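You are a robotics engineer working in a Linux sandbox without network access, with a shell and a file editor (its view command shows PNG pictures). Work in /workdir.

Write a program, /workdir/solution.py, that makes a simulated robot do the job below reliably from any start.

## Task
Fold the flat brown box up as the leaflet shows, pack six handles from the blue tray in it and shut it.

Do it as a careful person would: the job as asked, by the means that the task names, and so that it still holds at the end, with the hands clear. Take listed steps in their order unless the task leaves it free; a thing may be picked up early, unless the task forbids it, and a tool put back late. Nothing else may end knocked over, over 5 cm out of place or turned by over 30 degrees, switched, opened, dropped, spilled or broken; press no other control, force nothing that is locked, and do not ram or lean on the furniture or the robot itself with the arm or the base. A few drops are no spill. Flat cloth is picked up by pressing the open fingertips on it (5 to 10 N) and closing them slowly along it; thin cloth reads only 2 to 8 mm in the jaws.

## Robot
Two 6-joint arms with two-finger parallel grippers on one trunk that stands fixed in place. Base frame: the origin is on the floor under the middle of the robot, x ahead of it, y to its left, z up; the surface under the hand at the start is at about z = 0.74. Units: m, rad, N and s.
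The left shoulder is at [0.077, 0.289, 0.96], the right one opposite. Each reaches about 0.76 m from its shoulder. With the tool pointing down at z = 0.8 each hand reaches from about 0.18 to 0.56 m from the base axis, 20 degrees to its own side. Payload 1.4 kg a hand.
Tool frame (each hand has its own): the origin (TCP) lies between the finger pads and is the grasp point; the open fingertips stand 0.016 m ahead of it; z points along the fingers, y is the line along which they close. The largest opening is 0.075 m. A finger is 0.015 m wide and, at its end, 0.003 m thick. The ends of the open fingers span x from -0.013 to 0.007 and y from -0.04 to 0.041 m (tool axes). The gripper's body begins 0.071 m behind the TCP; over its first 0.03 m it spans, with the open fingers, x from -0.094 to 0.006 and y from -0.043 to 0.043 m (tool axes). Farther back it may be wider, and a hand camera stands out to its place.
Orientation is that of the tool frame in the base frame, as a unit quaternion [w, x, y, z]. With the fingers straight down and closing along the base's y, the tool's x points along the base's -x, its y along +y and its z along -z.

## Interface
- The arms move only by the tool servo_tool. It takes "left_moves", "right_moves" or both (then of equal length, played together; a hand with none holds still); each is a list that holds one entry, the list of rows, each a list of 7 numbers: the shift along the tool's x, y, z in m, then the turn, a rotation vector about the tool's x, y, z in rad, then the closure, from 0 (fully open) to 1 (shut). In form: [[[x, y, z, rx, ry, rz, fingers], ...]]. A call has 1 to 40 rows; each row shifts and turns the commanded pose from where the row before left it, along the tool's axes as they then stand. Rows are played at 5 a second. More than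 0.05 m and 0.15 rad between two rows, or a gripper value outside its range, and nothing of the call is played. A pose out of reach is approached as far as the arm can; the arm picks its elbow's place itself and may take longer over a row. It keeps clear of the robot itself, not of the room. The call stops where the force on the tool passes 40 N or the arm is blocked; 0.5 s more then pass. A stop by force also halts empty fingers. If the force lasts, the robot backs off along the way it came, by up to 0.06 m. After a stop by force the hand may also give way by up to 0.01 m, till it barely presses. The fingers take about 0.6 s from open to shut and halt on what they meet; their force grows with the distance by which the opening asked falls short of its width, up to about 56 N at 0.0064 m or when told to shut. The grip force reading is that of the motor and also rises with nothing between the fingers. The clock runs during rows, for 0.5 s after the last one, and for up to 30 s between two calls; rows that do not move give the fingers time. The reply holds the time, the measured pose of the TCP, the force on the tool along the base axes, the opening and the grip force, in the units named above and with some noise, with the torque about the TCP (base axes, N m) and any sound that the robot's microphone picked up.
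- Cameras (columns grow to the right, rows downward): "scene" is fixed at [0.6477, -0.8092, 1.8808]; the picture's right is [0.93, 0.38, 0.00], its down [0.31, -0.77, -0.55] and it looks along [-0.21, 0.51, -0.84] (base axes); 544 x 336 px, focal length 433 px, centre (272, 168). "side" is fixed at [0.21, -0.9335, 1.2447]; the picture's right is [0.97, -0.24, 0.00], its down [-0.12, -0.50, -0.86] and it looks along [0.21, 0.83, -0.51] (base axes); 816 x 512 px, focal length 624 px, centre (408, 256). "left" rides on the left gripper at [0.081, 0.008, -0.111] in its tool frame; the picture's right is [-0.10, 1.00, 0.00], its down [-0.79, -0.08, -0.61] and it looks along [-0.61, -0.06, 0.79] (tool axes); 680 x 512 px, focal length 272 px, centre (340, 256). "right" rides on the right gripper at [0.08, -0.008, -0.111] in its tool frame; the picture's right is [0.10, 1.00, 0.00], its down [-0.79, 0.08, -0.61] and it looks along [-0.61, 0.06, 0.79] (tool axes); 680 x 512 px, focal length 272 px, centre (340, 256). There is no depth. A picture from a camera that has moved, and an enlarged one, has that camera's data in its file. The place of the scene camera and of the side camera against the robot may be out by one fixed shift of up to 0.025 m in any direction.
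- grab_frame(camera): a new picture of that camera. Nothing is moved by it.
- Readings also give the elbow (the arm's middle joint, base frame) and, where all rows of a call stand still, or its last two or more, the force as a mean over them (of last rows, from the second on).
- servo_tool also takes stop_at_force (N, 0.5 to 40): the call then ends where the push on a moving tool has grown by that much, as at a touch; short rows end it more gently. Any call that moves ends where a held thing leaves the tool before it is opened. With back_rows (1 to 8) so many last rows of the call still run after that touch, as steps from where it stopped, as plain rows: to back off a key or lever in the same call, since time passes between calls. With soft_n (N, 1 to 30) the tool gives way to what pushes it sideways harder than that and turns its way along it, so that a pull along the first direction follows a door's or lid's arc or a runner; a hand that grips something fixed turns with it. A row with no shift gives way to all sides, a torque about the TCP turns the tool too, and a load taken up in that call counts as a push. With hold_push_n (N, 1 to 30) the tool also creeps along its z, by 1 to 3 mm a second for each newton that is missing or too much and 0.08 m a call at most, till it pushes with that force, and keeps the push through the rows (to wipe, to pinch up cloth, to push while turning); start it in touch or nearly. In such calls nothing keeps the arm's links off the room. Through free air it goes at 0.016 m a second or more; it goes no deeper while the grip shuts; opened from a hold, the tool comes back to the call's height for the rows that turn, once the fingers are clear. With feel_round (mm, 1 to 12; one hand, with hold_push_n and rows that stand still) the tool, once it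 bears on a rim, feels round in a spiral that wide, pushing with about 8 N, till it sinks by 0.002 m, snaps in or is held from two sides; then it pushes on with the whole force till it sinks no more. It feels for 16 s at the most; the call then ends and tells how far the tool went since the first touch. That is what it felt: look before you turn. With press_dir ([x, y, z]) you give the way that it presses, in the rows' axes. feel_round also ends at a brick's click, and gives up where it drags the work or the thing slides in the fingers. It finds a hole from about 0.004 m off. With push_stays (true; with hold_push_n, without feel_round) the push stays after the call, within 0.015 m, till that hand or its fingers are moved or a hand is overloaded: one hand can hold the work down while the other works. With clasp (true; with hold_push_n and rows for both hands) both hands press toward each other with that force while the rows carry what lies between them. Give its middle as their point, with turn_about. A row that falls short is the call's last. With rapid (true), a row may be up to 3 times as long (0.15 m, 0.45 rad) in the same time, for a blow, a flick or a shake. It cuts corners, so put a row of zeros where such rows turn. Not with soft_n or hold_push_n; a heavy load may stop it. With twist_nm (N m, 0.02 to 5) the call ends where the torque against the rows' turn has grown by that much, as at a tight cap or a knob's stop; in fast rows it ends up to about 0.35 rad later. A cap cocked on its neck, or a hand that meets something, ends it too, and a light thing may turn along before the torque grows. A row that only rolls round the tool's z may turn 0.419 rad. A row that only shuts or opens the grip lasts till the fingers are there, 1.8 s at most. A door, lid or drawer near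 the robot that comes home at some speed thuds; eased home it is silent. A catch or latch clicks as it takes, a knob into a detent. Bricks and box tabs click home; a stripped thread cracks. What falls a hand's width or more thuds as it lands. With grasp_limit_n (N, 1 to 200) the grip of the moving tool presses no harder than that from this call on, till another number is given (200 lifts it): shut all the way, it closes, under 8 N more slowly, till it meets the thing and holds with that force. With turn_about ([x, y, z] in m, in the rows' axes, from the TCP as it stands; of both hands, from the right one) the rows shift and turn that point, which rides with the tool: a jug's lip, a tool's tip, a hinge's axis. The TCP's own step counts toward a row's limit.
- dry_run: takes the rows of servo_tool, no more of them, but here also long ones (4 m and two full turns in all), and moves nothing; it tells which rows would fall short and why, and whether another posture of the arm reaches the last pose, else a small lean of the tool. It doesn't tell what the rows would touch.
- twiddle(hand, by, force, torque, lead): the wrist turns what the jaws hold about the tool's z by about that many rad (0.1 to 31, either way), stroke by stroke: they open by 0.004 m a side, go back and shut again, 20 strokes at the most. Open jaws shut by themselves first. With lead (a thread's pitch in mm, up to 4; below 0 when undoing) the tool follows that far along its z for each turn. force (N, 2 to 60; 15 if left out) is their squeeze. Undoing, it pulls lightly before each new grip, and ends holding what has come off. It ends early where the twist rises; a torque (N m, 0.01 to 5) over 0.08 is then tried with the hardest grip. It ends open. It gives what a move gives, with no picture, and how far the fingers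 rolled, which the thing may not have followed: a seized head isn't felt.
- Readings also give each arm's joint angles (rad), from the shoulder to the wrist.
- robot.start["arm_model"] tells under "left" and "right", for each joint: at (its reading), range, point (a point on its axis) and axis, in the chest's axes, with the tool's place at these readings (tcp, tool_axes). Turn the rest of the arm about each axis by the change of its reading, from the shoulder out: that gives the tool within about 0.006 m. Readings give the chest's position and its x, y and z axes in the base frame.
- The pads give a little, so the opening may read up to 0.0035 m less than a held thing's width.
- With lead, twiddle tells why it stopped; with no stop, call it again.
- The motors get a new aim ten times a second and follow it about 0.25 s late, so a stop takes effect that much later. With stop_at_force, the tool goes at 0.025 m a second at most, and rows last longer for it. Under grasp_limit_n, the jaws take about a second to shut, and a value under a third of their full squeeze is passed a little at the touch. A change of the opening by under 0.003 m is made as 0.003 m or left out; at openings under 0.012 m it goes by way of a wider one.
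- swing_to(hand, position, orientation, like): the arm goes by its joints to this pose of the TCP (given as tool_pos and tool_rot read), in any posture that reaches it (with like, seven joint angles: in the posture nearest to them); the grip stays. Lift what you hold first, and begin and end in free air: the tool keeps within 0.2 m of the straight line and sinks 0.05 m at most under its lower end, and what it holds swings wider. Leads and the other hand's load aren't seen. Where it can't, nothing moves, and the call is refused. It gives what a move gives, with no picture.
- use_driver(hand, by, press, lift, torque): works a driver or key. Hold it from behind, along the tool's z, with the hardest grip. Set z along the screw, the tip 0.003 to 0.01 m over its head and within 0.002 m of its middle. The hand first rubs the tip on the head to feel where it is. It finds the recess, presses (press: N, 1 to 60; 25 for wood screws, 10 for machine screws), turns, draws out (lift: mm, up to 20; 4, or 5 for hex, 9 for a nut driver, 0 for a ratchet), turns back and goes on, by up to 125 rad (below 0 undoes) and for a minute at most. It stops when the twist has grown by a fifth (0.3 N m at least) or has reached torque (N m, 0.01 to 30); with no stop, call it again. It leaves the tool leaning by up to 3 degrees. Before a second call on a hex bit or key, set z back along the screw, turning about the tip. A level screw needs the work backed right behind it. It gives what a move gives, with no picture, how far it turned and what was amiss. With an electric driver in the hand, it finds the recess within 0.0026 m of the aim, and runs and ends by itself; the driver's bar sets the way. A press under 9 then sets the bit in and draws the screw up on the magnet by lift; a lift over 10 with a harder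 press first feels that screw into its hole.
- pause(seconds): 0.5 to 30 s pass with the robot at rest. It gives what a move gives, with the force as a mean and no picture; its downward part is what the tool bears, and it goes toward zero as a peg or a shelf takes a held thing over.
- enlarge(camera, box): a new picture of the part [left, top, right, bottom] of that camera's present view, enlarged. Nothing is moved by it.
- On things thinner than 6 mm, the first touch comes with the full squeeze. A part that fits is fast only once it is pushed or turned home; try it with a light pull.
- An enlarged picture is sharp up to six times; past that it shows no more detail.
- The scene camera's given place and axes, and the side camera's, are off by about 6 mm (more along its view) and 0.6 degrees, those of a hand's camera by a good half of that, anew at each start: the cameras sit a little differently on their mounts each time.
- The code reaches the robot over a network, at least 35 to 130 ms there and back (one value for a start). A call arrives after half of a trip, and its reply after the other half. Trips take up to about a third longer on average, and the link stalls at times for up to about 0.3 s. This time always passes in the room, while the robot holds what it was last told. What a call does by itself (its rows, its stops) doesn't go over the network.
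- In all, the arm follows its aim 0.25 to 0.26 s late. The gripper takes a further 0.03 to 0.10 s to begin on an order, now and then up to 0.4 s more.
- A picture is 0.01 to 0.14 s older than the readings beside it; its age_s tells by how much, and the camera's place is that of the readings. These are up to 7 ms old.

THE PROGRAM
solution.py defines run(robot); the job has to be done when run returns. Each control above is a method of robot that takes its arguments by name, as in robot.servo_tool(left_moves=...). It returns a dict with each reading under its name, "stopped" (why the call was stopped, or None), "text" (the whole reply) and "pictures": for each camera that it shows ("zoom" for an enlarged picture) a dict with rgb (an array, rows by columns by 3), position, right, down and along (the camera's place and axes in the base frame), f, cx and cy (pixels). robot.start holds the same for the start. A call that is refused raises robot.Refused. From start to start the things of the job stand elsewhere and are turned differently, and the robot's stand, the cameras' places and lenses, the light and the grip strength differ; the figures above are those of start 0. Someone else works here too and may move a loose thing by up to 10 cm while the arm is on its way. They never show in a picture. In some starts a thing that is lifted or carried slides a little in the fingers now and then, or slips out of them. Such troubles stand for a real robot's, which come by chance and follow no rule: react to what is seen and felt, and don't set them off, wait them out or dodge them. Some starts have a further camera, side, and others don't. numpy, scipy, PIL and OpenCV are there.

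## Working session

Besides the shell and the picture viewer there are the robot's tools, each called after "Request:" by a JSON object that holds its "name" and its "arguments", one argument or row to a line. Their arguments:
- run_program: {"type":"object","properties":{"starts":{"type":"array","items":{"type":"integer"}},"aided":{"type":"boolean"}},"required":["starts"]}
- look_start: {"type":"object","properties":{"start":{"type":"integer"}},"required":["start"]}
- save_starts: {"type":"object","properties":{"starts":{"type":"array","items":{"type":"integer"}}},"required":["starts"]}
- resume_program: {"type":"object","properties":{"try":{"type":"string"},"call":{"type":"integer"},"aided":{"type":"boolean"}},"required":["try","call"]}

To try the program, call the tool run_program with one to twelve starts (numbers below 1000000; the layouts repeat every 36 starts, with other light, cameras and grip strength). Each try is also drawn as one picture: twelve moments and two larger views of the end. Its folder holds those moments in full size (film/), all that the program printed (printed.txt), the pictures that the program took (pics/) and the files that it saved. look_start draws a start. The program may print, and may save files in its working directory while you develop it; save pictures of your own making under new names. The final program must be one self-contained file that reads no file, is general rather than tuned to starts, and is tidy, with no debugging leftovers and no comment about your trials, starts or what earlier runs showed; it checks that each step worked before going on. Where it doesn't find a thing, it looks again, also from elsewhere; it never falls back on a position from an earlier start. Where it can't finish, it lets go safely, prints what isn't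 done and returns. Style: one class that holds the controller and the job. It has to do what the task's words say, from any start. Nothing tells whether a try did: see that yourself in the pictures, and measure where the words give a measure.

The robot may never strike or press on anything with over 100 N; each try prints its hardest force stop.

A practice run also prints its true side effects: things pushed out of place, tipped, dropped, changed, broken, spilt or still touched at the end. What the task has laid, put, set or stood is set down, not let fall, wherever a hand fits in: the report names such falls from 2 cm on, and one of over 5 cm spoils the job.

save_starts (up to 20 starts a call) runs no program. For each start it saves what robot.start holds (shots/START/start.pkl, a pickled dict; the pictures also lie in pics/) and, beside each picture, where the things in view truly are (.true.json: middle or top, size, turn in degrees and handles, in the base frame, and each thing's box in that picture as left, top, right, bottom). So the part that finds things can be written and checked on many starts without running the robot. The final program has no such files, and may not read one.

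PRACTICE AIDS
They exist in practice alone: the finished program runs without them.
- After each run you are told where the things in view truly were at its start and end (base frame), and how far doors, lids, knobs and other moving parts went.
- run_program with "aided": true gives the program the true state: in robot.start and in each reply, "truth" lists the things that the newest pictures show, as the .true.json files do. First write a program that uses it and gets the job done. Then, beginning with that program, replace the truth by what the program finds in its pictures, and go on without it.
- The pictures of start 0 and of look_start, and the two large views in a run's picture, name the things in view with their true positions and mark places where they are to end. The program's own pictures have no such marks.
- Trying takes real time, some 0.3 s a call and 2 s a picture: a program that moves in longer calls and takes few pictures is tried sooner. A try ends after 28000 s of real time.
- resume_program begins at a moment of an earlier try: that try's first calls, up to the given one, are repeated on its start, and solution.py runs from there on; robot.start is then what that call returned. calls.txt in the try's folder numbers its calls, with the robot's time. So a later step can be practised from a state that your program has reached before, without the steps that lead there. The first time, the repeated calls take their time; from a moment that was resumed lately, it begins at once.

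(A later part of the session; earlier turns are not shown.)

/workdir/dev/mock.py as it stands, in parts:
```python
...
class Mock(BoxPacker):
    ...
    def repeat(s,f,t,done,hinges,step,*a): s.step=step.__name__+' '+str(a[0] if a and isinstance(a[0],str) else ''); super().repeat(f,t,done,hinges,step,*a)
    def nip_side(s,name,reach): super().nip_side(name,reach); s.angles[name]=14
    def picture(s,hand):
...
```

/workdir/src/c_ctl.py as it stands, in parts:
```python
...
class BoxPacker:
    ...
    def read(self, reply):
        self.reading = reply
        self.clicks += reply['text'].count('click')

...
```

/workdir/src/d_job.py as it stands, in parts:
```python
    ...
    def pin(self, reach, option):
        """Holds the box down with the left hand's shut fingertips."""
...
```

```bash
cd /workdir; python3 - <<'E'
s=open('dev/mock.py').read()
s=s.replace("    def nip_side(s,","""    def pin(s,*a):
        try: super().pin(*a)
        except Lost: pass
    def nip_side(s,""")
open('dev/mock.py','w').write(s)
E
(OMP_NUM_THREADS=1 timeout 560 python3 dev/mock.py "[3,14]" > /tmp/m1.txt 2>&1 &) ; OMP_NUM_THREADS=1 timeout 560 python3 dev/mock.py "[2,10]" > /tmp/m2.txt 2>&1; sleep 20; cut -c1-170 /tmp/m1.txt /tmp/m2.txt
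```

```text
3 [ 418. -295.    0.]
   fold_side far side arrange [ 418. -295.    0.] [ 400. -260.    4.]
   raise_front  arrange [ 400. -260.    4.] [ 370. -270.    4.]
   roll_front  arrange [ 370. -270.    4.] [ 360. -200.  -20.]
   raise_lid  arrange [ 358. -207.  -20.] [ 380. -170.  -26.]
   fold_wing far wing right (((107, -200), -1, 30), 0, 151) room 0.07 free -5 apart 45 share 1.00
   fold_wing near wing right (((-107, -231), 1, 15), 20, 90) room 0.30 free -13 apart 69 share 1.00
   fold_wing near wing right (((-107, -231), -1, 30), 0, 151) room 0.31 free -5 apart 41 share 1.00
   [ 0.383  0.153  0.757 -1.466] (37, -40) (np.float64(-0.14795447364600756), 'left', (np.float64(-1.4660765716752369), 0, 43), 43)
   calls 484 rows 3460 pics 109 160 s
2 [ 499. -175.  -13.]
   fold_side far side arrange [ 499. -175.  -13.] [ 420. -200.    4.]
   fold_ear far front ear arrange [ 420. -200.    4.] [ 440. -200.    2.]
   fold_ear near back ear arrange [ 440. -200.    2.] [ 470. -200.    4.]
   raise_front  arrange [ 470. -200.    4.] [ 420. -220.    4.]
   roll_front  arrange [ 420. -220.    4.] [ 430. -160.  -24.]
   raise_lid  arrange [ 427. -167.  -24.] [ 430. -130.  -24.]
   fold_wing far wing right (((107, -200), -1, 30), 10, 151) room 0.12 free -5 apart 44 share 1.00
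   fold_wing near wing right (((-107, -231), -1, 30), 20, 151) room 0.26 free -5 apart 41 share 1.00
   [0.402 0.122 0.757 0.349] (37, -40) (np.float64(0.06528933626657951), 'left', (np.float64(0.3490658503988659), 0, 24), 36)
   calls 504 rows 3478 pics 118 170 s
10 [ 405. -232.   -9.]
   fold_side far side arrange [ 405. -232.   -9.] [ 390. -250.    4.]
   roll_front  arrange [ 390. -250.    4.] [ 380. -190.  -26.]
   raise_lid  arrange [ 377. -197.  -26.] [ 390. -150.  -26.]
   fold_wing far wing right (((107, -200), -1, 30), 0, 151) room 0.13 free -5 apart 36 share 1.00
   fold_wing near wing right (((-107, -200), -1, 30), 20, 157) room 0.18 free -15 apart 27 share 1.00
   fold_wing near wing tight right -2
   [ 0.522  0.062  0.757 -0.035] (37, -40) (np.float64(0.17706508933531562), 'left', (np.float64(-0.03490658503988659), 0, 35), 35)
   calls 457 rows 3082 pics 104 152 s
```

Request:
{"name": "run_program", "arguments": {
  "starts": [2,3,14,4,6,1,10,19,0,8,9,12],
  "aided": true
}}

```text
start 2: the program ran to its end; ended at 1840 s after 831 calls; force stops 0; side effects: none; picture: runs/096_start2/film.png
truly, at the start (base frame, m): flat brown box middle [0.499, -0.175, 0.741], turned 167.0 degrees; handle middle [0.565, 0.17, 0.757], turned -66.0 degrees; flat brown box inside top [0.498, -0.177, 0.743], turned 167.0 degrees; handle middle [0.423, 0.053, 0.757], turned -80.0 degrees; handle middle [0.586, 0.101, 0.757], turned -76.0 degrees; handle middle [0.504, 0.077, 0.757], turned -69.0 degrees; handle middle [0.484, 0.146, 0.757], turned -77.0 degrees; handle middle [0.402, 0.122, 0.757], turned -70.0 degrees; flat brown box right side middle [0.391, -0.151, 0.741], turned to 0.0 degrees (shut 90.0, open 0.0); flat brown box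 right back ear middle [0.369, -0.249, 0.741], turned to 0.0 degrees (shut 90.0, open 0.0); flat brown box right front ear middle [0.413, -0.051, 0.741], turned to -0.0 degrees (shut 90.0, open 0.0); flat brown box back wall middle [0.477, -0.274, 0.741], turned to -0.0 degrees (shut 90.0, open 0.0); flat brown box right lid wing middle [0.358, -0.348, 0.741], turned to 0.0 degrees (shut 90.0, open 0.0); flat brown box front wall middle [0.52, -0.077, 0.741], turned to -0.0 degrees (shut 90.0, open 0.0); flat brown box lid middle [0.456, -0.367, 0.741], turned to 0.0 degrees (shut 90.0, open 0.0); flat brown box wall top middle [0.526, -0.05, 0.741], turned to -0.0 degrees (shut 90.0, open 0.0)
truly, at the end (base frame, m): flat brown box middle [0.421, -0.1, 0.741], turned 159.0 degrees; handle middle [0.432, -0.142, 0.756], turned -112.0 degrees; flat brown box inside top [0.42, -0.101, 0.743], turned 159.0 degrees; handle middle [0.462, -0.075, 0.756], turned -111.0 degrees; handle middle [0.449, -0.11, 0.756], turned -110.0 degrees; handle middle [0.369, -0.117, 0.756], turned -112.0 degrees; handle middle [0.395, -0.05, 0.756], turned -110.0 degrees; handle middle [0.383, -0.085, 0.756], turned -111.0 degrees; flat brown box right back ear middle [0.338, -0.146, 0.766], turned to 89.4 degrees (shut 90.0, open 0.0); flat brown box back wall middle [0.392, -0.172, 0.766], turned to 87.2 degrees (shut 90.0, open 0.0); flat brown box left back ear middle [0.45, -0.19, 0.766], turned to 89.4 degrees (shut 90.0, open 0.0); flat brown box lid middle [0.418, -0.106, 0.792], turned to 90.8 degrees (shut 90.0, open 0.0); flat brown box right lid wing middle [0.342, -0.073, 0.774], turned to 87.6 degrees (shut 90.0, open 0.0); flat brown box right side middle [0.34, -0.068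, 0.766], turned to 89.0 degrees (shut 90.0, open 0.0); flat brown box left lid wing middle [0.496, -0.133, 0.774], turned to 88.0 degrees (shut 90.0, open 0.0); blue tray middle [0.495, 0.113, 0.746], turned -74.0 degrees
truly, parts that move: flat brown box right side turns from 90 (shut) to 0 (open) degrees: 0 at the start, 0 to 139.6 on the way, 89 at the end; flat brown box right back ear turns from 90 (shut) to 0 (open) degrees: 0 at the start, -7.3 to 156.9 on the way, 89.4 at the end; flat brown box right front ear turns from 90 (shut) to 0 (open) degrees: -0 at the start, -7.1 to 156.8 on the way, 89.6 at the end; flat brown box back wall turns from 90 (shut) to 0 (open) degrees: -0 at the start, -1.6 to 90.6 on the way, 87.2 at the end; flat brown box right lid wing turns from 90 (shut) to 0 (open) degrees: 0 at the start, 0 to 148.9 on the way, 87.6 at the end; flat brown box front wall turns from 90 (shut) to 0 (open) degrees: -0 at the start, -0.4 to 91.3 on the way, 89.4 at the end; flat brown box lid turns from 90 (shut) to 0 (open) degrees: 0 at the start, -0.6 to 91.1 on the way, 90.8 at the end; flat brown box wall top turns from 90 (shut) to 0 (open) degrees: -0 at the start, -0.2 to 98 on the way, 83.9 at the end

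start 3: the program ran to its end; ended at 1300 s after 510 calls; force stops 0; side effects: none; picture: runs/096_start3/film.png
truly, at the start (base frame, m): flat brown box middle [0.418, -0.295, 0.741], turned -180.0 degrees; handle middle [0.489, 0.003, 0.757], turned -160.0 degrees; flat brown box inside top [0.418, -0.297, 0.743], turned -180.0 degrees; handle middle [0.419, -0.013, 0.757], turned -170.0 degrees; handle middle [0.383, 0.153, 0.757], turned -174.0 degrees; handle middle [0.401, 0.07, 0.757], turned -163.0 degrees; handle middle [0.471, 0.086, 0.757], turned -171.0 degrees; handle middle [0.453, 0.169, 0.757], turned -164.0 degrees; flat brown box right front ear middle [0.307, -0.193, 0.741], turned to -0.0 degrees (shut 90.0, open 0.0); flat brown box front wall middle [0.418, -0.194, 0.741], turned to -0.0 degrees (shut 90.0, open 0.0); flat brown box wall top middle [0.417, -0.167, 0.741], turned to -0.0 degrees (shut 90.0, open 0.0); flat brown box right side middle [0.308, -0.296, 0.741], turned to 0.0 degrees (shut 90.0, open 0.0); flat brown box inner wall middle [0.417, -0.14, 0.741], turned to 0.0 degrees (shut 90.0, open 0.0); flat brown box right back ear middle [0.308, -0.396, 0.741], turned to 0.0 degrees (shut 90.0, open 0.0); flat brown box left front ear middle [0.528, -0.192, 0.741], turned to -0.0 degrees (shut 90.0, open 0.0); flat brown box back wall middle [0.419, -0.396, 0.741], turned to -0.0 degrees (shut 90.0, open 0.0)
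truly, at the end (base frame, m): flat brown box middle [0.381, -0.163, 0.741], turned 152.0 degrees; handle middle [0.489, 0.003, 0.757], turned -160.0 degrees; flat brown box inside top [0.38, -0.165, 0.743], turned 152.0 degrees; handle middle [0.419, -0.013, 0.757], turned -170.0 degrees; handle middle [0.383, 0.153, 0.757], turned -174.0 degrees; handle middle [0.401, 0.07, 0.757], turned -163.0 degrees; handle middle [0.471, 0.086, 0.757], turned -171.0 degrees; handle middle [0.453, 0.169, 0.757], turned -164.0 degrees; flat brown box lid flap middle [0.276, -0.359, 0.892], turned to -0.1 degrees (shut 90.0, open 0.0); flat brown box lid middle [0.304, -0.307, 0.823], turned to 15.2 degrees (shut 90.0, open 0.0); flat brown box right lid wing middle [0.214, -0.261, 0.825], turned to 0.1 degrees (shut 90.0, open 0.0); flat brown box left lid wing middle [0.382, -0.336, 0.837], turned to 87.4 degrees (shut 90.0, open 0.0); flat brown box back wall middle [0.335, -0.248, 0.755], turned to 34.0 degrees (shut 90.0, open 0.0); flat brown box right back ear middle [0.294, -0.199, 0.766], turned to 90.8 degrees (shut 90.0, open 0.0); flat brown box left back ear middle [0.398, -0.255, 0.765], turned to 90.9 degrees (shut 90.0, open 0.0); flat brown box right side middle [0.304, -0.122, 0.766], turned to 88.8 degrees (shut 90.0, open 0.0)
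truly, parts that move: flat brown box right front ear turns from 90 (shut) to 0 (open) degrees: -0 at the start, -7.6 to 156.8 on the way, 89.6 at the end; flat brown box front wall turns from 90 (shut) to 0 (open) degrees: -0 at the start, -1.2 to 91.3 on the way, 89.5 at the end; flat brown box wall top turns from 90 (shut) to 0 (open) degrees: -0 at the start, -0.2 to 98.5 on the way, 80.5 at the end; flat brown box right side turns from 90 (shut) to 0 (open) degrees: 0 at the start, 0 to 139.9 on the way, 88.8 at the end; flat brown box inner wall turns from 90 (shut) to 0 (open) degrees: 0 at the start, 0 to 108.2 on the way, 98.5 at the end; flat brown box right back ear turns from 90 (shut) to 0 (open) degrees: 0 at the start, -7.8 to 156.4 on the way, 90.8 at the end; flat brown box left front ear turns from 90 (shut) to 0 (open) degrees: -0 at the start, -8.8 to 148.1 on the way, 89.6 at the end; flat brown box back wall turns from 90 (shut) to 0 (open) degrees: -0 at the start, -1.9 to 86.3 on the way, 34 at the end

start 14: the program ran to its end; ended at 1781 s after 736 calls; force stops 0; side effects: none; picture: runs/096_start14/film.png
truly, at the start (base frame, m): flat brown box middle [0.506, -0.101, 0.741], turned 177.0 degrees; handle middle [0.675, 0.244, 0.757], turned -93.0 degrees; flat brown box inside top [0.506, -0.103, 0.743], turned 177.0 degrees; handle middle [0.592, 0.26, 0.757], turned -104.0 degrees; handle middle [0.495, 0.205, 0.757], turned -107.0 degrees; handle middle [0.508, 0.276, 0.757], turned -97.0 degrees; handle middle [0.578, 0.189, 0.757], turned -96.0 degrees; handle middle [0.662, 0.173, 0.757], turned -103.0 degrees; flat brown box right side middle [0.395, -0.095, 0.741], turned to 0.0 degrees (shut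 90.0, open 0.0); flat brown box right front ear middle [0.401, 0.007, 0.741], turned to -0.0 degrees (shut 90.0, open 0.0); flat brown box right back ear middle [0.39, -0.195, 0.741], turned to 0.0 degrees (shut 90.0, open 0.0); flat brown box front wall middle [0.511, -0.001, 0.741], turned to -0.0 degrees (shut 90.0, open 0.0); flat brown box back wall middle [0.5, -0.202, 0.741], turned to -0.0 degrees (shut 90.0, open 0.0); flat brown box wall top middle [0.513, 0.027, 0.741], turned to -0.0 degrees (shut 90.0, open 0.0); flat brown box right lid wing middle [0.395, -0.295, 0.741], turned to 0.0 degrees (shut 90.0, open 0.0); flat brown box inner wall middle [0.514, 0.054, 0.741], turned to 0.0 degrees (shut 90.0, open 0.0)
truly, at the end (base frame, m): flat brown box middle [0.434, -0.128, 0.741], turned 158.0 degrees; flat brown box inside top [0.433, -0.13, 0.743], turned 158.0 degrees; handle middle [0.481, -0.106, 0.756], turned -112.0 degrees; handle middle [0.467, -0.139, 0.756], turned -115.0 degrees; handle middle [0.38, -0.149, 0.756], turned -112.0 degrees; handle middle [0.419, -0.084, 0.756], turned -113.0 degrees; handle middle [0.404, -0.115, 0.756], turned -110.0 degrees; flat brown box right back ear middle [0.351, -0.174, 0.766], turned to 89.4 degrees (shut 90.0, open 0.0); flat brown box back wall middle [0.405, -0.2, 0.766], turned to 87.2 degrees (shut 90.0, open 0.0); flat brown box left back ear middle [0.462, -0.219, 0.766], turned to 89.4 degrees (shut 90.0, open 0.0); flat brown box lid middle [0.431, -0.135, 0.792], turned to 90.4 degrees (shut 90.0, open 0.0); flat brown box right lid wing middle [0.356, -0.1, 0.774], turned to 87.6 degrees (shut 90.0, open 0.0); flat brown box right side middle [0.353, -0.096, 0.766], turned to 88.9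 degrees (shut 90.0, open 0.0); flat brown box left lid wing middle [0.509, -0.163, 0.774], turned to 87.6 degrees (shut 90.0, open 0.0); flat brown box left side middle [0.514, -0.161, 0.766], turned to 88.9 degrees (shut 90.0, open 0.0); flat brown box lid flap middle [0.458, -0.068, 0.776], turned to 88.7 degrees (shut 90.0, open 0.0)
truly, parts that move: flat brown box right side turns from 90 (shut) to 0 (open) degrees: 0 at the start, 0 to 138.5 on the way, 88.9 at the end; flat brown box right front ear turns from 90 (shut) to 0 (open) degrees: -0 at the start, -5.6 to 156.5 on the way, 89.6 at the end; flat brown box right back ear turns from 90 (shut) to 0 (open) degrees: 0 at the start, -5.8 to 158.2 on the way, 89.4 at the end; flat brown box front wall turns from 90 (shut) to 0 (open) degrees: -0 at the start, -2.2 to 91.4 on the way, 89.4 at the end; flat brown box back wall turns from 90 (shut) to 0 (open) degrees: -0 at the start, -1 to 90.6 on the way, 87.2 at the end; flat brown box wall top turns from 90 (shut) to 0 (open) degrees: -0 at the start, -0.2 to 98.2 on the way, 82.6 at the end; flat brown box right lid wing turns from 90 (shut) to 0 (open) degrees: 0 at the start, 0 to 149.2 on the way, 87.6 at the end; flat brown box inner wall turns from 90 (shut) to 0 (open) degrees: 0 at the start, -0.1 to 108.1 on the way, 96.5 at the end

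start 4: the program ran to its end; ended at 1944 s after 814 calls; force stops 1, the hardest at 40 N; side effects: none; picture: runs/096_start4/film.png
truly, at the start (base frame, m): flat brown box middle [0.368, -0.062, 0.741], turned 162.0 degrees; handle middle [0.391, 0.211, 0.757], turned -92.0 degrees; flat brown box inside top [0.367, -0.064, 0.743], turned 162.0 degrees; handle middle [0.56, 0.222, 0.757], turned -88.0 degrees; handle middle [0.475, 0.216, 0.757], turned -81.0 degrees; handle middle [0.471, 0.288, 0.757], turned -89.0 degrees; handle middle [0.386, 0.283, 0.757], turned -82.0 degrees; handle middle [0.556, 0.293, 0.757], turned -78.0 degrees; flat brown box right side middle [0.263, -0.028, 0.741], turned to 0.0 degrees (shut 90.0, open 0.0); flat brown box right back ear middle [0.232, -0.123, 0.741], turned to 0.0 degrees (shut 90.0, open 0.0); flat brown box right front ear middle [0.294, 0.069, 0.741], turned to -0.0 degrees (shut 90.0, open 0.0); blue tray middle [0.473, 0.252, 0.746], turned -86.0 degrees; flat brown box back wall middle [0.337, -0.158, 0.741], turned to -0.0 degrees (shut 90.0, open 0.0); flat brown box front wall middle [0.399, 0.034, 0.741], turned to -0.0 degrees (shut 90.0, open 0.0); flat brown box wall top middle [0.407, 0.06, 0.741], turned to -0.0 degrees (shut 90.0, open 0.0); flat brown box inner wall middle [0.416, 0.086, 0.741], turned to 0.0 degrees (shut 90.0, open 0.0)
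truly, at the end (base frame, m): flat brown box middle [0.415, -0.105, 0.741], turned 156.0 degrees; handle middle [0.431, -0.153, 0.756], turned -114.0 degrees; flat brown box inside top [0.414, -0.107, 0.743], turned 156.0 degrees; handle middle [0.459, -0.084, 0.756], turned -114.0 degrees; handle middle [0.443, -0.119, 0.756], turned -112.0 degrees; handle middle [0.359, -0.122, 0.756], turned -113.0 degrees; handle middle [0.394, -0.056, 0.756], turned -114.0 degrees; handle middle [0.382, -0.089, 0.756], turned -114.0 degrees; flat brown box back wall middle [0.383, -0.176, 0.766], turned to 87.4 degrees (shut 90.0, open 0.0); flat brown box right back ear middle [0.33, -0.148, 0.766], turned to 89.4 degrees (shut 90.0, open 0.0); flat brown box left back ear middle [0.439, -0.196, 0.765], turned to 89.4 degrees (shut 90.0, open 0.0); blue tray middle [0.473, 0.252, 0.746], turned -86.0 degrees; flat brown box lid middle [0.412, -0.112, 0.789], turned to 92.9 degrees (shut 90.0, open 0.0); flat brown box right lid wing middle [0.337, -0.076, 0.771], turned to 87.7 degrees (shut 90.0, open 0.0); bare sleeve middle [0.325, -0.567, 0.748], turned 78.0 degrees; flat brown box right side middle [0.335, -0.07, 0.766], turned to 89.2 degrees (shut 90.0, open 0.0)
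truly, parts that move: flat brown box right side turns from 90 (shut) to 0 (open) degrees: 0 at the start, 0 to 139.8 on the way, 89.2 at the end; flat brown box right back ear turns from 90 (shut) to 0 (open) degrees: 0 at the start, -11 to 156.8 on the way, 89.4 at the end; flat brown box right front ear turns from 90 (shut) to 0 (open) degrees: -0 at the start, -5.9 to 156.8 on the way, 89.6 at the end; flat brown box back wall turns from 90 (shut) to 0 (open) degrees: -0 at the start, -1 to 90.6 on the way, 87.4 at the end; flat brown box front wall turns from 90 (shut) to 0 (open) degrees: -0 at the start, -0.3 to 91.4 on the way, 89.4 at the end; flat brown box wall top turns from 90 (shut) to 0 (open) degrees: -0 at the start, -0.2 to 98 on the way, 89.8 at the end; flat brown box inner wall turns from 90 (shut) to 0 (open) degrees: 0 at the start, 0 to 108.3 on the way, 89.3 at the end; flat brown box right lid wing turns from 90 (shut) to 0 (open) degrees: 0 at the start, 0 to 148.6 on the way, 87.7 at the end

start 6: the program ran to its end; ended at 1846 s after 773 calls; force stops 0; side effects: none; picture: runs/096_start6/film.png
truly, at the start (base frame, m): flat brown box middle [0.475, -0.174, 0.741], turned -161.0 degrees; handle middle [0.578, 0.077, 0.757], turned -81.0 degrees; flat brown box inside top [0.475, -0.175, 0.743], turned -161.0 degrees; handle middle [0.573, 0.149, 0.757], turned -89.0 degrees; handle middle [0.658, 0.155, 0.757], turned -78.0 degrees; handle middle [0.494, 0.071, 0.757], turned -92.0 degrees; handle middle [0.663, 0.083, 0.757], turned -88.0 degrees; handle middle [0.488, 0.142, 0.757], turned -82.0 degrees; flat brown box right front ear middle [0.337, -0.114, 0.741], turned to -0.0 degrees (shut 90.0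, open 0.0); flat brown box right side middle [0.37, -0.21, 0.741], turned to 0.0 degrees (shut 90.0, open 0.0); flat brown box wall top middle [0.432, -0.053, 0.741], turned to -0.0 degrees (shut 90.0, open 0.0); flat brown box front wall middle [0.441, -0.079, 0.741], turned to -0.0 degrees (shut 90.0, open 0.0); flat brown box inner wall middle [0.423, -0.027, 0.741], turned to 0.0 degrees (shut 90.0, open 0.0); flat brown box right back ear middle [0.404, -0.305, 0.741], turned to 0.0 degrees (shut 90.0, open 0.0); flat brown box left front ear middle [0.545, -0.04, 0.741], turned to -0.0 degrees (shut 90.0, open 0.0); flat brown box back wall middle [0.508, -0.269, 0.741], turned to -0.0 degrees (shut 90.0, open 0.0)
truly, at the end (base frame, m): flat brown box middle [0.412, -0.116, 0.741], turned 158.0 degrees; handle middle [0.428, -0.163, 0.756], turned -108.0 degrees; flat brown box inside top [0.411, -0.118, 0.743], turned 158.0 degrees; handle middle [0.461, -0.097, 0.756], turned -112.0 degrees; handle middle [0.446, -0.126, 0.756], turned -113.0 degrees; handle middle [0.359, -0.135, 0.756], turned -111.0 degrees; handle middle [0.399, -0.069, 0.756], turned -111.0 degrees; handle middle [0.387, -0.104, 0.756], turned -114.0 degrees; flat brown box right back ear middle [0.329, -0.162, 0.766], turned to 89.4 degrees (shut 90.0, open 0.0); flat brown box back wall middle [0.383, -0.188, 0.766], turned to 87.3 degrees (shut 90.0, open 0.0); flat brown box left back ear middle [0.44, -0.207, 0.766], turned to 89.4 degrees (shut 90.0, open 0.0); flat brown box lid middle [0.409, -0.123, 0.791], turned to 91.8 degrees (shut 90.0, open 0.0); flat brown box right lid wing middle [0.334, -0.089, 0.772], turned to 87.6 degrees (shut 90.0, open 0.0); flat brown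 box right side middle [0.332, -0.084, 0.766], turned to 89.1 degrees (shut 90.0, open 0.0); flat brown box left lid wing middle [0.487, -0.151, 0.772], turned to 87.7 degrees (shut 90.0, open 0.0); flat brown box left side middle [0.492, -0.149, 0.766], turned to 89.3 degrees (shut 90.0, open 0.0)
truly, parts that move: flat brown box right front ear turns from 90 (shut) to 0 (open) degrees: -0 at the start, -8 to 156.7 on the way, 89.6 at the end; flat brown box right side turns from 90 (shut) to 0 (open) degrees: 0 at the start, 0 to 140.1 on the way, 89.1 at the end; flat brown box wall top turns from 90 (shut) to 0 (open) degrees: -0 at the start, -0.2 to 98.4 on the way, 84.1 at the end; flat brown box front wall turns from 90 (shut) to 0 (open) degrees: -0 at the start, -0.5 to 91.4 on the way, 89.4 at the end; flat brown box inner wall turns from 90 (shut) to 0 (open) degrees: 0 at the start, 0 to 107.9 on the way, 95 at the end; flat brown box right back ear turns from 90 (shut) to 0 (open) degrees: 0 at the start, -8.3 to 157 on the way, 89.4 at the end; flat brown box left front ear turns from 90 (shut) to 0 (open) degrees: -0 at the start, -6.4 to 147.7 on the way, 89.6 at the end; flat brown box back wall turns from 90 (shut) to 0 (open) degrees: -0 at the start, -1.1 to 90.6 on the way, 87.3 at the end

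start 1: the program ran to its end; ended at 1498 s after 623 calls; force stops 0; side effects: none; picture: runs/096_start1/film.png
truly, at the start (base frame, m): flat brown box middle [0.52, -0.174, 0.741], turned 171.0 degrees; handle middle [0.445, 0.177, 0.757], turned 93.0 degrees; flat brown box inside top [0.52, -0.176, 0.743], turned 171.0 degrees; handle middle [0.537, 0.113, 0.757], turned 92.0 degrees; handle middle [0.53, 0.185, 0.757], turned 100.0 degrees; handle middle [0.452, 0.105, 0.757], turned 103.0 degrees; handle middle [0.614, 0.193, 0.757], turned 89.0 degrees; handle middle [0.621, 0.121, 0.757], turned 99.0 degrees; flat brown box right front ear middle [0.426, -0.056, 0.741], turned to -0.0 degrees (shut 90.0, open 0.0); flat brown box right side middle [0.411, -0.158, 0.741], turned to 0.0 degrees (shut 90.0, open 0.0); flat brown box right back ear middle [0.396, -0.257, 0.741], turned to 0.0 degrees (shut 90.0, open 0.0); flat brown box front wall middle [0.535, -0.075, 0.741], turned to -0.0 degrees (shut 90.0, open 0.0); flat brown box wall top middle [0.539, -0.047, 0.742], turned to -0.0 degrees (shut 90.0, open 0.0); flat brown box inner wall middle [0.543, -0.021, 0.742], turned to -0.0 degrees (shut 90.0, open 0.0); flat brown box back wall middle [0.505, -0.274, 0.741], turned to 0.0 degrees (shut 90.0, open 0.0); flat brown box right lid wing middle [0.391, -0.356, 0.741], turned to 0.0 degrees (shut 90.0, open 0.0)
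truly, at the end (base frame, m): flat brown box middle [0.415, -0.124, 0.741], turned 157.0 degrees; handle middle [0.455, -0.142, 0.756], turned 152.0 degrees; flat brown box inside top [0.415, -0.125, 0.743], turned 157.0 degrees; handle middle [0.476, -0.094, 0.756], turned 69.0 degrees; handle middle [0.467, -0.118, 0.756], turned 73.0 degrees; handle middle [0.386, -0.113, 0.756], turned 77.0 degrees; handle middle [0.41, -0.065, 0.756], turned 69.0 degrees; handle middle [0.399, -0.089, 0.756], turned 73.0 degrees; flat brown box right back ear middle [0.331, -0.167, 0.766], turned to 89.3 degrees (shut 90.0, open 0.0); flat brown box back wall middle [0.384, -0.195, 0.766], turned to 87.0 degrees (shut 90.0, open 0.0); flat brown box left back ear middle [0.441, -0.215, 0.766], turned to 89.3 degrees (shut 90.0, open 0.0); flat brown box lid middle [0.412, -0.131, 0.795], turned to 88.8 degrees (shut 90.0, open 0.0); flat brown box right lid wing middle [0.338, -0.094, 0.777], turned to 87.5 degrees (shut 90.0, open 0.0); flat brown box right side middle [0.335, -0.089, 0.766], turned to 88.9 degrees (shut 90.0, open 0.0); flat brown box left lid wing middle [0.49, -0.16, 0.777], turned to 87.5 degrees (shut 90.0, open 0.0); flat brown box left side middle [0.495, -0.158, 0.766], turned to 88.9 degrees (shut 90.0, open 0.0)
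truly, parts that move: flat brown box right front ear turns from 90 (shut) to 0 (open) degrees: -0 at the start, -9.8 to 157.3 on the way, 89.6 at the end; flat brown box right side turns from 90 (shut) to 0 (open) degrees: 0 at the start, 0 to 139.2 on the way, 88.9 at the end; flat brown box right back ear turns from 90 (shut) to 0 (open) degrees: 0 at the start, -9.7 to 157.2 on the way, 89.3 at the end; flat brown box front wall turns from 90 (shut) to 0 (open) degrees: -0 at the start, -0 to 91.1 on the way, 89.4 at the end; flat brown box wall top turns from 90 (shut) to 0 (open) degrees: -0 at the start, -0.2 to 98.5 on the way, 83.3 at the end; flat brown box inner wall turns from 90 (shut) to 0 (open) degrees: -0 at the start, -0 to 108.2 on the way, 95.8 at the end; flat brown box back wall turns from 90 (shut) to 0 (open) degrees: 0 at the start, -1.5 to 90.6 on the way, 87 at the end; flat brown box right lid wing turns from 90 (shut) to 0 (open) degrees: 0 at the start, 0 to 149.2 on the way, 87.5 at the end

start 10: the program ran to its end; ended at 1480 s after 692 calls; force stops 0; side effects: none; picture: runs/096_start10/film.png
truly, at the start (base frame, m): flat brown box middle [0.405, -0.232, 0.741], turned 171.0 degrees; handle middle [0.522, 0.062, 0.757], turned 88.0 degrees; flat brown box inside top [0.405, -0.234, 0.743], turned 171.0 degrees; handle middle [0.606, 0.052, 0.757], turned 77.0 degrees; handle middle [0.429, 0.0, 0.757], turned 91.0 degrees; handle middle [0.437, 0.072, 0.757], turned 81.0 degrees; handle middle [0.598, -0.019, 0.757], turned 87.0 degrees; handle middle [0.513, -0.01, 0.757], turned 80.0 degrees; flat brown box right front ear middle [0.311, -0.115, 0.741], turned to -0.0 degrees (shut 90.0,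 open 0.0); flat brown box right side middle [0.296, -0.216, 0.741], turned to 0.0 degrees (shut 90.0, open 0.0); flat brown box inner wall middle [0.428, -0.079, 0.741], turned to 0.0 degrees (shut 90.0, open 0.0); blue tray middle [0.517, 0.026, 0.746], turned 83.0 degrees; flat brown box front wall middle [0.42, -0.133, 0.741], turned to -0.0 degrees (shut 90.0, open 0.0); flat brown box wall top middle [0.424, -0.106, 0.741], turned to -0.0 degrees (shut 90.0, open 0.0); flat brown box right back ear middle [0.281, -0.315, 0.741], turned to 0.0 degrees (shut 90.0, open 0.0); flat brown box back wall middle [0.39, -0.332, 0.741], turned to -0.0 degrees (shut 90.0, open 0.0)
truly, at the end (base frame, m): flat brown box middle [0.416, -0.149, 0.741], turned 157.0 degrees; handle middle [0.456, -0.166, 0.756], turned 144.0 degrees; flat brown box inside top [0.415, -0.15, 0.743], turned 157.0 degrees; handle middle [0.478, -0.117, 0.756], turned 69.0 degrees; handle middle [0.467, -0.141, 0.756], turned 73.0 degrees; handle middle [0.391, -0.139, 0.756], turned 128.0 degrees; handle middle [0.421, -0.092, 0.756], turned 69.0 degrees; handle middle [0.403, -0.115, 0.756], turned 68.0 degrees; flat brown box right back ear middle [0.332, -0.192, 0.766], turned to 89.3 degrees (shut 90.0, open 0.0); flat brown box back wall middle [0.385, -0.22, 0.766], turned to 86.8 degrees (shut 90.0, open 0.0); flat brown box left back ear middle [0.441, -0.24, 0.765], turned to 89.4 degrees (shut 90.0, open 0.0); flat brown box lid middle [0.413, -0.156, 0.798], turned to 86.5 degrees (shut 90.0, open 0.0); flat brown box right lid wing middle [0.339, -0.118, 0.78], turned to 87.7 degrees (shut 90.0, open 0.0); flat brown box right side middle [0.336, -0.114, 0.766], turned to 88.9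 degrees (shut 90.0, open 0.0); flat brown box left lid wing middle [0.491, -0.184, 0.78], turned to 88.0 degrees (shut 90.0, open 0.0); flat brown box left side middle [0.495, -0.183, 0.766], turned to 90.2 degrees (shut 90.0, open 0.0)
truly, parts that move: flat brown box right front ear turns from 90 (shut) to 0 (open) degrees: -0 at the start, -10.7 to 156.6 on the way, 89.6 at the end; flat brown box right side turns from 90 (shut) to 0 (open) degrees: 0 at the start, 0 to 139.7 on the way, 88.9 at the end; flat brown box inner wall turns from 90 (shut) to 0 (open) degrees: 0 at the start, -0.1 to 101.9 on the way, 95.7 at the end; flat brown box front wall turns from 90 (shut) to 0 (open) degrees: -0 at the start, -2.2 to 91.4 on the way, 89.4 at the end; flat brown box wall top turns from 90 (shut) to 0 (open) degrees: -0 at the start, -0.2 to 97.4 on the way, 83.4 at the end; flat brown box right back ear turns from 90 (shut) to 0 (open) degrees: 0 at the start, -10.7 to 156.7 on the way, 89.3 at the end; flat brown box back wall turns from 90 (shut) to 0 (open) degrees: -0 at the start, -1 to 90.6 on the way, 86.8 at the end; flat brown box left front ear turns from 90 (shut) to 0 (open) degrees: -0 at the start, -11.2 to 156.6 on the way, 89.6 at the end

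start 19: the program ran to its end; ended at 1537 s after 652 calls; force stops 0; side effects: none; picture: runs/096_start19/film.png
truly, at the start (base frame, m): flat brown box middle [0.409, -0.238, 0.741], turned -158.0 degrees; handle middle [0.492, 0.142, 0.757], turned 82.0 degrees; flat brown box inside top [0.41, -0.239, 0.743], turned -158.0 degrees; handle middle [0.476, 0.072, 0.757], turned 74.0 degrees; handle middle [0.41, 0.162, 0.757], turned 75.0 degrees; handle middle [0.393, 0.092, 0.757], turned 85.0 degrees; handle middle [0.559, 0.052, 0.757], turned 81.0 degrees; handle middle [0.575, 0.123, 0.757], turned 71.0 degrees; flat brown box inner wall middle [0.351, -0.094, 0.741], turned to 0.0 degrees (shut 90.0, open 0.0); flat brown box wall top middle [0.361, -0.119, 0.741], turned to -0.0 degrees (shut 90.0, open 0.0); flat brown box front wall middle [0.371, -0.144, 0.741], turned to -0.0 degrees (shut 90.0, open 0.0); flat brown box right front ear middle [0.268, -0.184, 0.741], turned to -0.0 degrees (shut 90.0, open 0.0); flat brown box left front ear middle [0.473, -0.101, 0.741], turned to -0.0 degrees (shut 90.0, open 0.0); flat brown box right side middle [0.307, -0.279, 0.741], turned to 0.0 degrees (shut 90.0, open 0.0); flat brown box left side middle [0.512, -0.196, 0.741], turned to 0.0 degrees (shut 90.0, open 0.0); blue tray middle [0.484, 0.107, 0.746], turned 77.0 degrees
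truly, at the end (base frame, m): flat brown box middle [0.414, -0.12, 0.741], turned 158.0 degrees; handle middle [0.436, -0.169, 0.756], turned 68.0 degrees; flat brown box inside top [0.413, -0.122, 0.743], turned 158.0 degrees; handle middle [0.465, -0.099, 0.756], turned 69.0 degrees; handle middle [0.456, -0.132, 0.756], turned 70.0 degrees; handle middle [0.374, -0.142, 0.756], turned 66.0 degrees; handle middle [0.4, -0.073, 0.756], turned 68.0 degrees; handle middle [0.389, -0.106, 0.756], turned 62.0 degrees; flat brown box right back ear middle [0.331, -0.166, 0.766], turned to 89.4 degrees (shut 90.0, open 0.0); flat brown box back wall middle [0.385, -0.192, 0.766], turned to 87.3 degrees (shut 90.0, open 0.0); flat brown box left back ear middle [0.442, -0.211, 0.766], turned to 89.4 degrees (shut 90.0, open 0.0); flat brown box lid middle [0.411, -0.127, 0.791], turned to 91.5 degrees (shut 90.0, open 0.0); flat brown box right lid wing middle [0.336, -0.093, 0.773], turned to 87.6 degrees (shut 90.0, open 0.0); flat brown box right side middle [0.333, -0.088, 0.766], turned to 89.1 degrees (shut 90.0, open 0.0); flat brown box left lid wing middle [0.489, -0.155, 0.773], turned to 87.6 degrees (shut 90.0, open 0.0); flat brown box left side middle [0.494, -0.153, 0.766], turned to 89.1 degrees (shut 90.0, open 0.0)
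truly, parts that move: flat brown box inner wall turns from 90 (shut) to 0 (open) degrees: 0 at the start, 0 to 107.1 on the way, 95.4 at the end; flat brown box wall top turns from 90 (shut) to 0 (open) degrees: -0 at the start, -0.2 to 98.1 on the way, 83.7 at the end; flat brown box front wall turns from 90 (shut) to 0 (open) degrees: -0 at the start, -3.6 to 91.3 on the way, 89.4 at the end; flat brown box right front ear turns from 90 (shut) to 0 (open) degrees: -0 at the start, -7.4 to 156.4 on the way, 89.6 at the end; flat brown box left front ear turns from 90 (shut) to 0 (open) degrees: -0 at the start, -12.2 to 156.2 on the way, 89.6 at the end; flat brown box right side turns from 90 (shut) to 0 (open) degrees: 0 at the start, 0 to 139.8 on the way, 89.1 at the end; flat brown box left side turns from 90 (shut) to 0 (open) degrees: 0 at the start, 0 to 140.4 on the way, 89.1 at the end; flat brown box back wall turns from 90 (shut) to 0 (open) degrees: -0 at the start, -0.5 to 90.6 on the way, 87.3 at the end

start 0: the program ran to its end; ended at 1499 s after 645 calls; force stops 0; side effects: none; picture: runs/096_start0/film.png
truly, at the start (base frame, m): flat brown box middle [0.385, -0.231, 0.741], turned -180.0 degrees; handle middle [0.368, 0.07, 0.757], turned 73.0 degrees; flat brown box inside top [0.385, -0.233, 0.743], turned -180.0 degrees; handle middle [0.399, 0.135, 0.757], turned 63.0 degrees; handle middle [0.445, 0.034, 0.757], turned 62.0 degrees; handle middle [0.476, 0.099, 0.757], turned 70.0 degrees; handle middle [0.553, 0.063, 0.757], turned 59.0 degrees; handle middle [0.522, -0.002, 0.757], turned 69.0 degrees; flat brown box right front ear middle [0.274, -0.13, 0.741], turned to -0.0 degrees (shut 90.0,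 open 0.0); flat brown box front wall middle [0.384, -0.131, 0.741], turned to -0.0 degrees (shut 90.0, open 0.0); flat brown box wall top middle [0.384, -0.103, 0.741], turned to -0.0 degrees (shut 90.0, open 0.0); flat brown box inner wall middle [0.384, -0.076, 0.741], turned to 0.0 degrees (shut 90.0, open 0.0); flat brown box right side middle [0.274, -0.232, 0.741], turned to 0.0 degrees (shut 90.0, open 0.0); blue tray middle [0.46, 0.066, 0.746], turned 65.0 degrees; flat brown box left front ear middle [0.495, -0.128, 0.741], turned to -0.0 degrees (shut 90.0, open 0.0); flat brown box right back ear middle [0.275, -0.332, 0.741], turned to 0.0 degrees (shut 90.0, open 0.0)
truly, at the end (base frame, m): flat brown box middle [0.413, -0.123, 0.741], turned 158.0 degrees; handle middle [0.44, -0.173, 0.756], turned 67.0 degrees; flat brown box inside top [0.413, -0.125, 0.743], turned 158.0 degrees; handle middle [0.47, -0.103, 0.756], turned 65.0 degrees; handle middle [0.446, -0.131, 0.756], turned -109.0 degrees; handle middle [0.38, -0.127, 0.756], turned 173.0 degrees; handle middle [0.404, -0.072, 0.756], turned 69.0 degrees; handle middle [0.391, -0.103, 0.756], turned 64.0 degrees; flat brown box right back ear middle [0.33, -0.169, 0.766], turned to 89.4 degrees (shut 90.0, open 0.0); flat brown box back wall middle [0.384, -0.195, 0.766], turned to 87.1 degrees (shut 90.0, open 0.0); flat brown box left back ear middle [0.441, -0.214, 0.766], turned to 89.4 degrees (shut 90.0, open 0.0); flat brown box lid middle [0.411, -0.13, 0.793], turned to 90.1 degrees (shut 90.0, open 0.0); flat brown box right lid wing middle [0.335, -0.095, 0.775], turned to 87.5 degrees (shut 90.0, open 0.0); flat brown box right side middle [0.333, -0.09, 0.766], turned to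 88.9 degrees (shut 90.0, open 0.0); flat brown box left lid wing middle [0.489, -0.158, 0.775], turned to 87.7 degrees (shut 90.0, open 0.0); flat brown box left side middle [0.494, -0.156, 0.766], turned to 89.4 degrees (shut 90.0, open 0.0)
truly, parts that move: flat brown box right front ear turns from 90 (shut) to 0 (open) degrees: -0 at the start, -9.3 to 156.9 on the way, 89.6 at the end; flat brown box front wall turns from 90 (shut) to 0 (open) degrees: -0 at the start, -0.6 to 91.4 on the way, 89.4 at the end; flat brown box wall top turns from 90 (shut) to 0 (open) degrees: -0 at the start, -0.2 to 98.2 on the way, 82.3 at the end; flat brown box inner wall turns from 90 (shut) to 0 (open) degrees: 0 at the start, 0 to 107.7 on the way, 96.8 at the end; flat brown box right side turns from 90 (shut) to 0 (open) degrees: 0 at the start, 0 to 140.7 on the way, 88.9 at the end; flat brown box left front ear turns from 90 (shut) to 0 (open) degrees: -0 at the start, -8.2 to 151 on the way, 89.6 at the end; flat brown box right back ear turns from 90 (shut) to 0 (open) degrees: 0 at the start, -9.6 to 157.3 on the way, 89.4 at the end; flat brown box left side turns from 90 (shut) to 0 (open) degrees: 0 at the start, 0 to 140.2 on the way, 89.4 at the end

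start 8: the program ran to its end; ended at 1489 s after 672 calls; force stops 0; side effects: none; picture: runs/096_start8/film.png
truly, at the start (base frame, m): flat brown box middle [0.441, -0.203, 0.741], turned 166.0 degrees; handle middle [0.454, 0.075, 0.757], turned 108.0 degrees; flat brown box inside top [0.441, -0.205, 0.743], turned 166.0 degrees; handle middle [0.349, 0.112, 0.757], turned 109.0 degrees; handle middle [0.508, 0.172, 0.757], turned 105.0 degrees; handle middle [0.374, 0.044, 0.757], turned 119.0 degrees; handle middle [0.428, 0.142, 0.757], turned 116.0 degrees; handle middle [0.533, 0.105, 0.757], turned 115.0 degrees; flat brown box right side middle [0.333, -0.177, 0.741], turned to 0.0 degrees (shut 90.0, open 0.0); flat brown box right front ear middle [0.358, -0.077, 0.741], turned to -0.0 degrees (shut 90.0, open 0.0); flat brown box right back ear middle [0.31, -0.274, 0.741], turned to 0.0 degrees (shut 90.0, open 0.0); flat brown box front wall middle [0.465, -0.105, 0.741], turned to -0.0 degrees (shut 90.0, open 0.0); flat brown box wall top middle [0.471, -0.079, 0.741], turned to -0.0 degrees (shut 90.0, open 0.0); flat brown box back wall middle [0.417, -0.301, 0.741], turned to -0.0 degrees (shut 90.0, open 0.0); flat brown box inner wall middle [0.478, -0.052, 0.741], turned to 0.0 degrees (shut 90.0, open 0.0); flat brown box right lid wing middle [0.296, -0.373, 0.741], turned to 0.0 degrees (shut 90.0, open 0.0)
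truly, at the end (base frame, m): flat brown box middle [0.426, -0.115, 0.741], turned 157.0 degrees; handle middle [0.453, -0.167, 0.756], turned 67.0 degrees; flat brown box inside top [0.425, -0.117, 0.743], turned 157.0 degrees; handle middle [0.478, -0.099, 0.756], turned 67.0 degrees; handle middle [0.461, -0.133, 0.756], turned 65.0 degrees; handle middle [0.382, -0.139, 0.756], turned 69.0 degrees; handle middle [0.412, -0.071, 0.756], turned 69.0 degrees; handle middle [0.394, -0.102, 0.756], turned 66.0 degrees; flat brown box right back ear middle [0.342, -0.159, 0.766], turned to 89.4 degrees (shut 90.0, open 0.0); flat brown box back wall middle [0.395, -0.187, 0.766], turned to 87.2 degrees (shut 90.0, open 0.0); flat brown box left back ear middle [0.452, -0.206, 0.766], turned to 89.4 degrees (shut 90.0, open 0.0); flat brown box lid middle [0.423, -0.122, 0.793], turned to 90.4 degrees (shut 90.0, open 0.0); flat brown box right lid wing middle [0.348, -0.086, 0.774], turned to 87.6 degrees (shut 90.0, open 0.0); blue tray middle [0.441, 0.108, 0.746], turned 111.0 degrees; flat brown box right side middle [0.346, -0.081, 0.766], turned to 89.0 degrees (shut 90.0, open 0.0); flat brown box left lid wing middle [0.5, -0.151, 0.774], turned to 87.7 degrees (shut 90.0, open 0.0)
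truly, parts that move: flat brown box right side turns from 90 (shut) to 0 (open) degrees: 0 at the start, 0 to 138.9 on the way, 89 at the end; flat brown box right front ear turns from 90 (shut) to 0 (open) degrees: -0 at the start, -6.2 to 157.4 on the way, 89.6 at the end; flat brown box right back ear turns from 90 (shut) to 0 (open) degrees: 0 at the start, -6.4 to 156.5 on the way, 89.4 at the end; flat brown box front wall turns from 90 (shut) to 0 (open) degrees: -0 at the start, -0.1 to 91.3 on the way, 89.4 at the end; flat brown box wall top turns from 90 (shut) to 0 (open) degrees: -0 at the start, -0.2 to 98.5 on the way, 84.4 at the end; flat brown box back wall turns from 90 (shut) to 0 (open) degrees: -0 at the start, -1.9 to 90.6 on the way, 87.2 at the end; flat brown box inner wall turns from 90 (shut) to 0 (open) degrees: 0 at the start, 0 to 108.2 on the way, 94.7 at the end; flat brown box right lid wing turns from 90 (shut) to 0 (open) degrees: 0 at the start, 0 to 149.4 on the way, 87.6 at the end

start 9: the program ran to its end; ended at 1503 s after 659 calls; force stops 0; side effects: none; picture: runs/096_start9/film.png
truly, at the start (base frame, m): flat brown box middle [0.412, -0.144, 0.741], turned 157.0 degrees; handle middle [0.473, 0.238, 0.757], turned -91.0 degrees; flat brown box inside top [0.411, -0.146, 0.743], turned 157.0 degrees; handle middle [0.392, 0.162, 0.757], turned -94.0 degrees; handle middle [0.562, 0.17, 0.757], turned -90.0 degrees; handle middle [0.477, 0.166, 0.757], turned -83.0 degrees; handle middle [0.389, 0.234, 0.757], turned -84.0 degrees; handle middle [0.558, 0.242, 0.757], turned -80.0 degrees; flat brown box right side middle [0.31, -0.101, 0.741], turned to 0.0 degrees (shut 90.0, open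 0.0); flat brown box right front ear middle [0.35, -0.007, 0.741], turned to -0.0 degrees (shut 90.0, open 0.0); flat brown box right back ear middle [0.271, -0.193, 0.741], turned to 0.0 degrees (shut 90.0, open 0.0); flat brown box front wall middle [0.451, -0.051, 0.741], turned to -0.0 degrees (shut 90.0, open 0.0); flat brown box wall top middle [0.462, -0.026, 0.741], turned to -0.0 degrees (shut 90.0, open 0.0); flat brown box inner wall middle [0.473, -0.001, 0.741], turned to 0.0 degrees (shut 90.0, open 0.0); flat brown box back wall middle [0.373, -0.237, 0.741], turned to -0.0 degrees (shut 90.0, open 0.0); flat brown box right lid wing middle [0.242, -0.289, 0.741], turned to 0.0 degrees (shut 90.0, open 0.0)
truly, at the end (base frame, m): flat brown box middle [0.414, -0.113, 0.741], turned 157.0 degrees; handle middle [0.434, -0.16, 0.756], turned -113.0 degrees; flat brown box inside top [0.414, -0.115, 0.743], turned 157.0 degrees; handle middle [0.459, -0.091, 0.756], turned -111.0 degrees; handle middle [0.45, -0.126, 0.756], turned -112.0 degrees; handle middle [0.367, -0.129, 0.756], turned -113.0 degrees; handle middle [0.395, -0.064, 0.756], turned -112.0 degrees; handle middle [0.379, -0.098, 0.756], turned -114.0 degrees; flat brown box right back ear middle [0.33, -0.157, 0.766], turned to 89.5 degrees (shut 90.0, open 0.0); flat brown box back wall middle [0.383, -0.185, 0.766], turned to 87.3 degrees (shut 90.0, open 0.0); flat brown box left back ear middle [0.44, -0.205, 0.766], turned to 89.5 degrees (shut 90.0, open 0.0); blue tray middle [0.475, 0.202, 0.746], turned -88.0 degrees; flat brown box lid middle [0.411, -0.12, 0.79], turned to 92.2 degrees (shut 90.0, open 0.0); flat brown box right lid wing middle [0.337, -0.084, 0.772],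 turned to 87.7 degrees (shut 90.0, open 0.0); flat brown box right side middle [0.335, -0.079, 0.766], turned to 89.1 degrees (shut 90.0, open 0.0); flat brown box left lid wing middle [0.489, -0.15, 0.772], turned to 87.7 degrees (shut 90.0, open 0.0)
truly, parts that move: flat brown box right side turns from 90 (shut) to 0 (open) degrees: 0 at the start, 0 to 140.3 on the way, 89.1 at the end; flat brown box right front ear turns from 90 (shut) to 0 (open) degrees: -0 at the start, -8.5 to 157 on the way, 89.6 at the end; flat brown box right back ear turns from 90 (shut) to 0 (open) degrees: 0 at the start, -8.8 to 157 on the way, 89.5 at the end; flat brown box front wall turns from 90 (shut) to 0 (open) degrees: -0 at the start, -0.1 to 91 on the way, 89.4 at the end; flat brown box wall top turns from 90 (shut) to 0 (open) degrees: -0 at the start, -0.2 to 98.8 on the way, 83.8 at the end; flat brown box inner wall turns from 90 (shut) to 0 (open) degrees: 0 at the start, 0 to 108.6 on the way, 95.3 at the end; flat brown box back wall turns from 90 (shut) to 0 (open) degrees: -0 at the start, -0.8 to 90.6 on the way, 87.3 at the end; flat brown box right lid wing turns from 90 (shut) to 0 (open) degrees: 0 at the start, 0 to 148 on the way, 87.7 at the end

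start 12: the program ran to its end; ended at 1511 s after 646 calls; force stops 0; side effects: none; picture: runs/096_start12/film.png
truly, at the start (base frame, m): flat brown box middle [0.395, -0.096, 0.741], turned -176.0 degrees; handle middle [0.409, 0.228, 0.757], turned -89.0 degrees; flat brown box inside top [0.395, -0.097, 0.743], turned -176.0 degrees; handle middle [0.579, 0.219, 0.757], turned -85.0 degrees; handle middle [0.405, 0.156, 0.757], turned -99.0 degrees; handle middle [0.49, 0.152, 0.757], turned -88.0 degrees; handle middle [0.494, 0.224, 0.757], turned -96.0 degrees; handle middle [0.575, 0.147, 0.757], turned -95.0 degrees; flat brown box right front ear middle [0.278, 0.0, 0.741], turned to -0.0 degrees (shut 90.0, open 0.0); flat brown box right side middle [0.284, -0.103, 0.741], turned to 0.0 degrees (shut 90.0, open 0.0); flat brown box front wall middle [0.388, 0.005, 0.741], turned to -0.0 degrees (shut 90.0, open 0.0); flat brown box wall top middle [0.386, 0.032, 0.741], turned to -0.0 degrees (shut 90.0, open 0.0); flat brown box inner wall middle [0.385, 0.059, 0.741], turned to 0.0 degrees (shut 90.0, open 0.0); blue tray middle [0.492, 0.187, 0.746], turned -93.0 degrees; flat brown box right back ear middle [0.291, -0.203, 0.741], turned to 0.0 degrees (shut 90.0, open 0.0); flat brown box back wall middle [0.401, -0.196, 0.741], turned to -0.0 degrees (shut 90.0, open 0.0)
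truly, at the end (base frame, m): flat brown box middle [0.414, -0.117, 0.741], turned 157.0 degrees; flat brown box inside top [0.414, -0.119, 0.743], turned 157.0 degrees; handle middle [0.446, -0.126, 0.756], turned -113.0 degrees; handle middle [0.393, -0.069, 0.756], turned -114.0 degrees; handle middle [0.382, -0.102, 0.756], turned -111.0 degrees; flat brown box right back ear middle [0.331, -0.162, 0.766], turned to 89.3 degrees (shut 90.0, open 0.0); flat brown box back wall middle [0.384, -0.189, 0.766], turned to 87.1 degrees (shut 90.0, open 0.0); flat brown box left back ear middle [0.441, -0.208, 0.766], turned to 89.3 degrees (shut 90.0, open 0.0); flat brown box lid middle [0.411, -0.124, 0.793], turned to 89.7 degrees (shut 90.0, open 0.0); flat brown box right lid wing middle [0.337, -0.089, 0.775], turned to 87.5 degrees (shut 90.0, open 0.0); blue tray middle [0.492, 0.187, 0.746], turned -93.0 degrees; flat brown box right side middle [0.334, -0.084, 0.766], turned to 88.9 degrees (shut 90.0, open 0.0); flat brown box left lid wing middle [0.489, -0.152, 0.775], turned to 87.6 degrees (shut 90.0, open 0.0); flat brown box left side middle [0.494, -0.151, 0.766], turned to 88.9 degrees (shut 90.0, open 0.0); bare sleeve middle [0.325, -0.617, 0.748], turned 78.0 degrees; flat brown box lid flap middle [0.439, -0.057, 0.778], turned to 89.2 degrees (shut 90.0, open 0.0)
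truly, parts that move: flat brown box right front ear turns from 90 (shut) to 0 (open) degrees: -0 at the start, -9 to 156.9 on the way, 89.6 at the end; flat brown box right side turns from 90 (shut) to 0 (open) degrees: 0 at the start, 0 to 140.6 on the way, 88.9 at the end; flat brown box front wall turns from 90 (shut) to 0 (open) degrees: -0 at the start, -0.1 to 91.1 on the way, 89.4 at the end; flat brown box wall top turns from 90 (shut) to 0 (open) degrees: -0 at the start, -0.2 to 98.5 on the way, 83.3 at the end; flat brown box inner wall turns from 90 (shut) to 0 (open) degrees: 0 at the start, 0 to 108.7 on the way, 95.8 at the end; flat brown box right back ear turns from 90 (shut) to 0 (open) degrees: 0 at the start, -9.3 to 156.6 on the way, 89.3 at the end; flat brown box back wall turns from 90 (shut) to 0 (open) degrees: -0 at the start, -0.1 to 90.6 on the way, 87.1 at the end; flat brown box left front ear turns from 90 (shut) to 0 (open) degrees: -0 at the start, -8.7 to 145.1 on the way, 89.6 at the end
```

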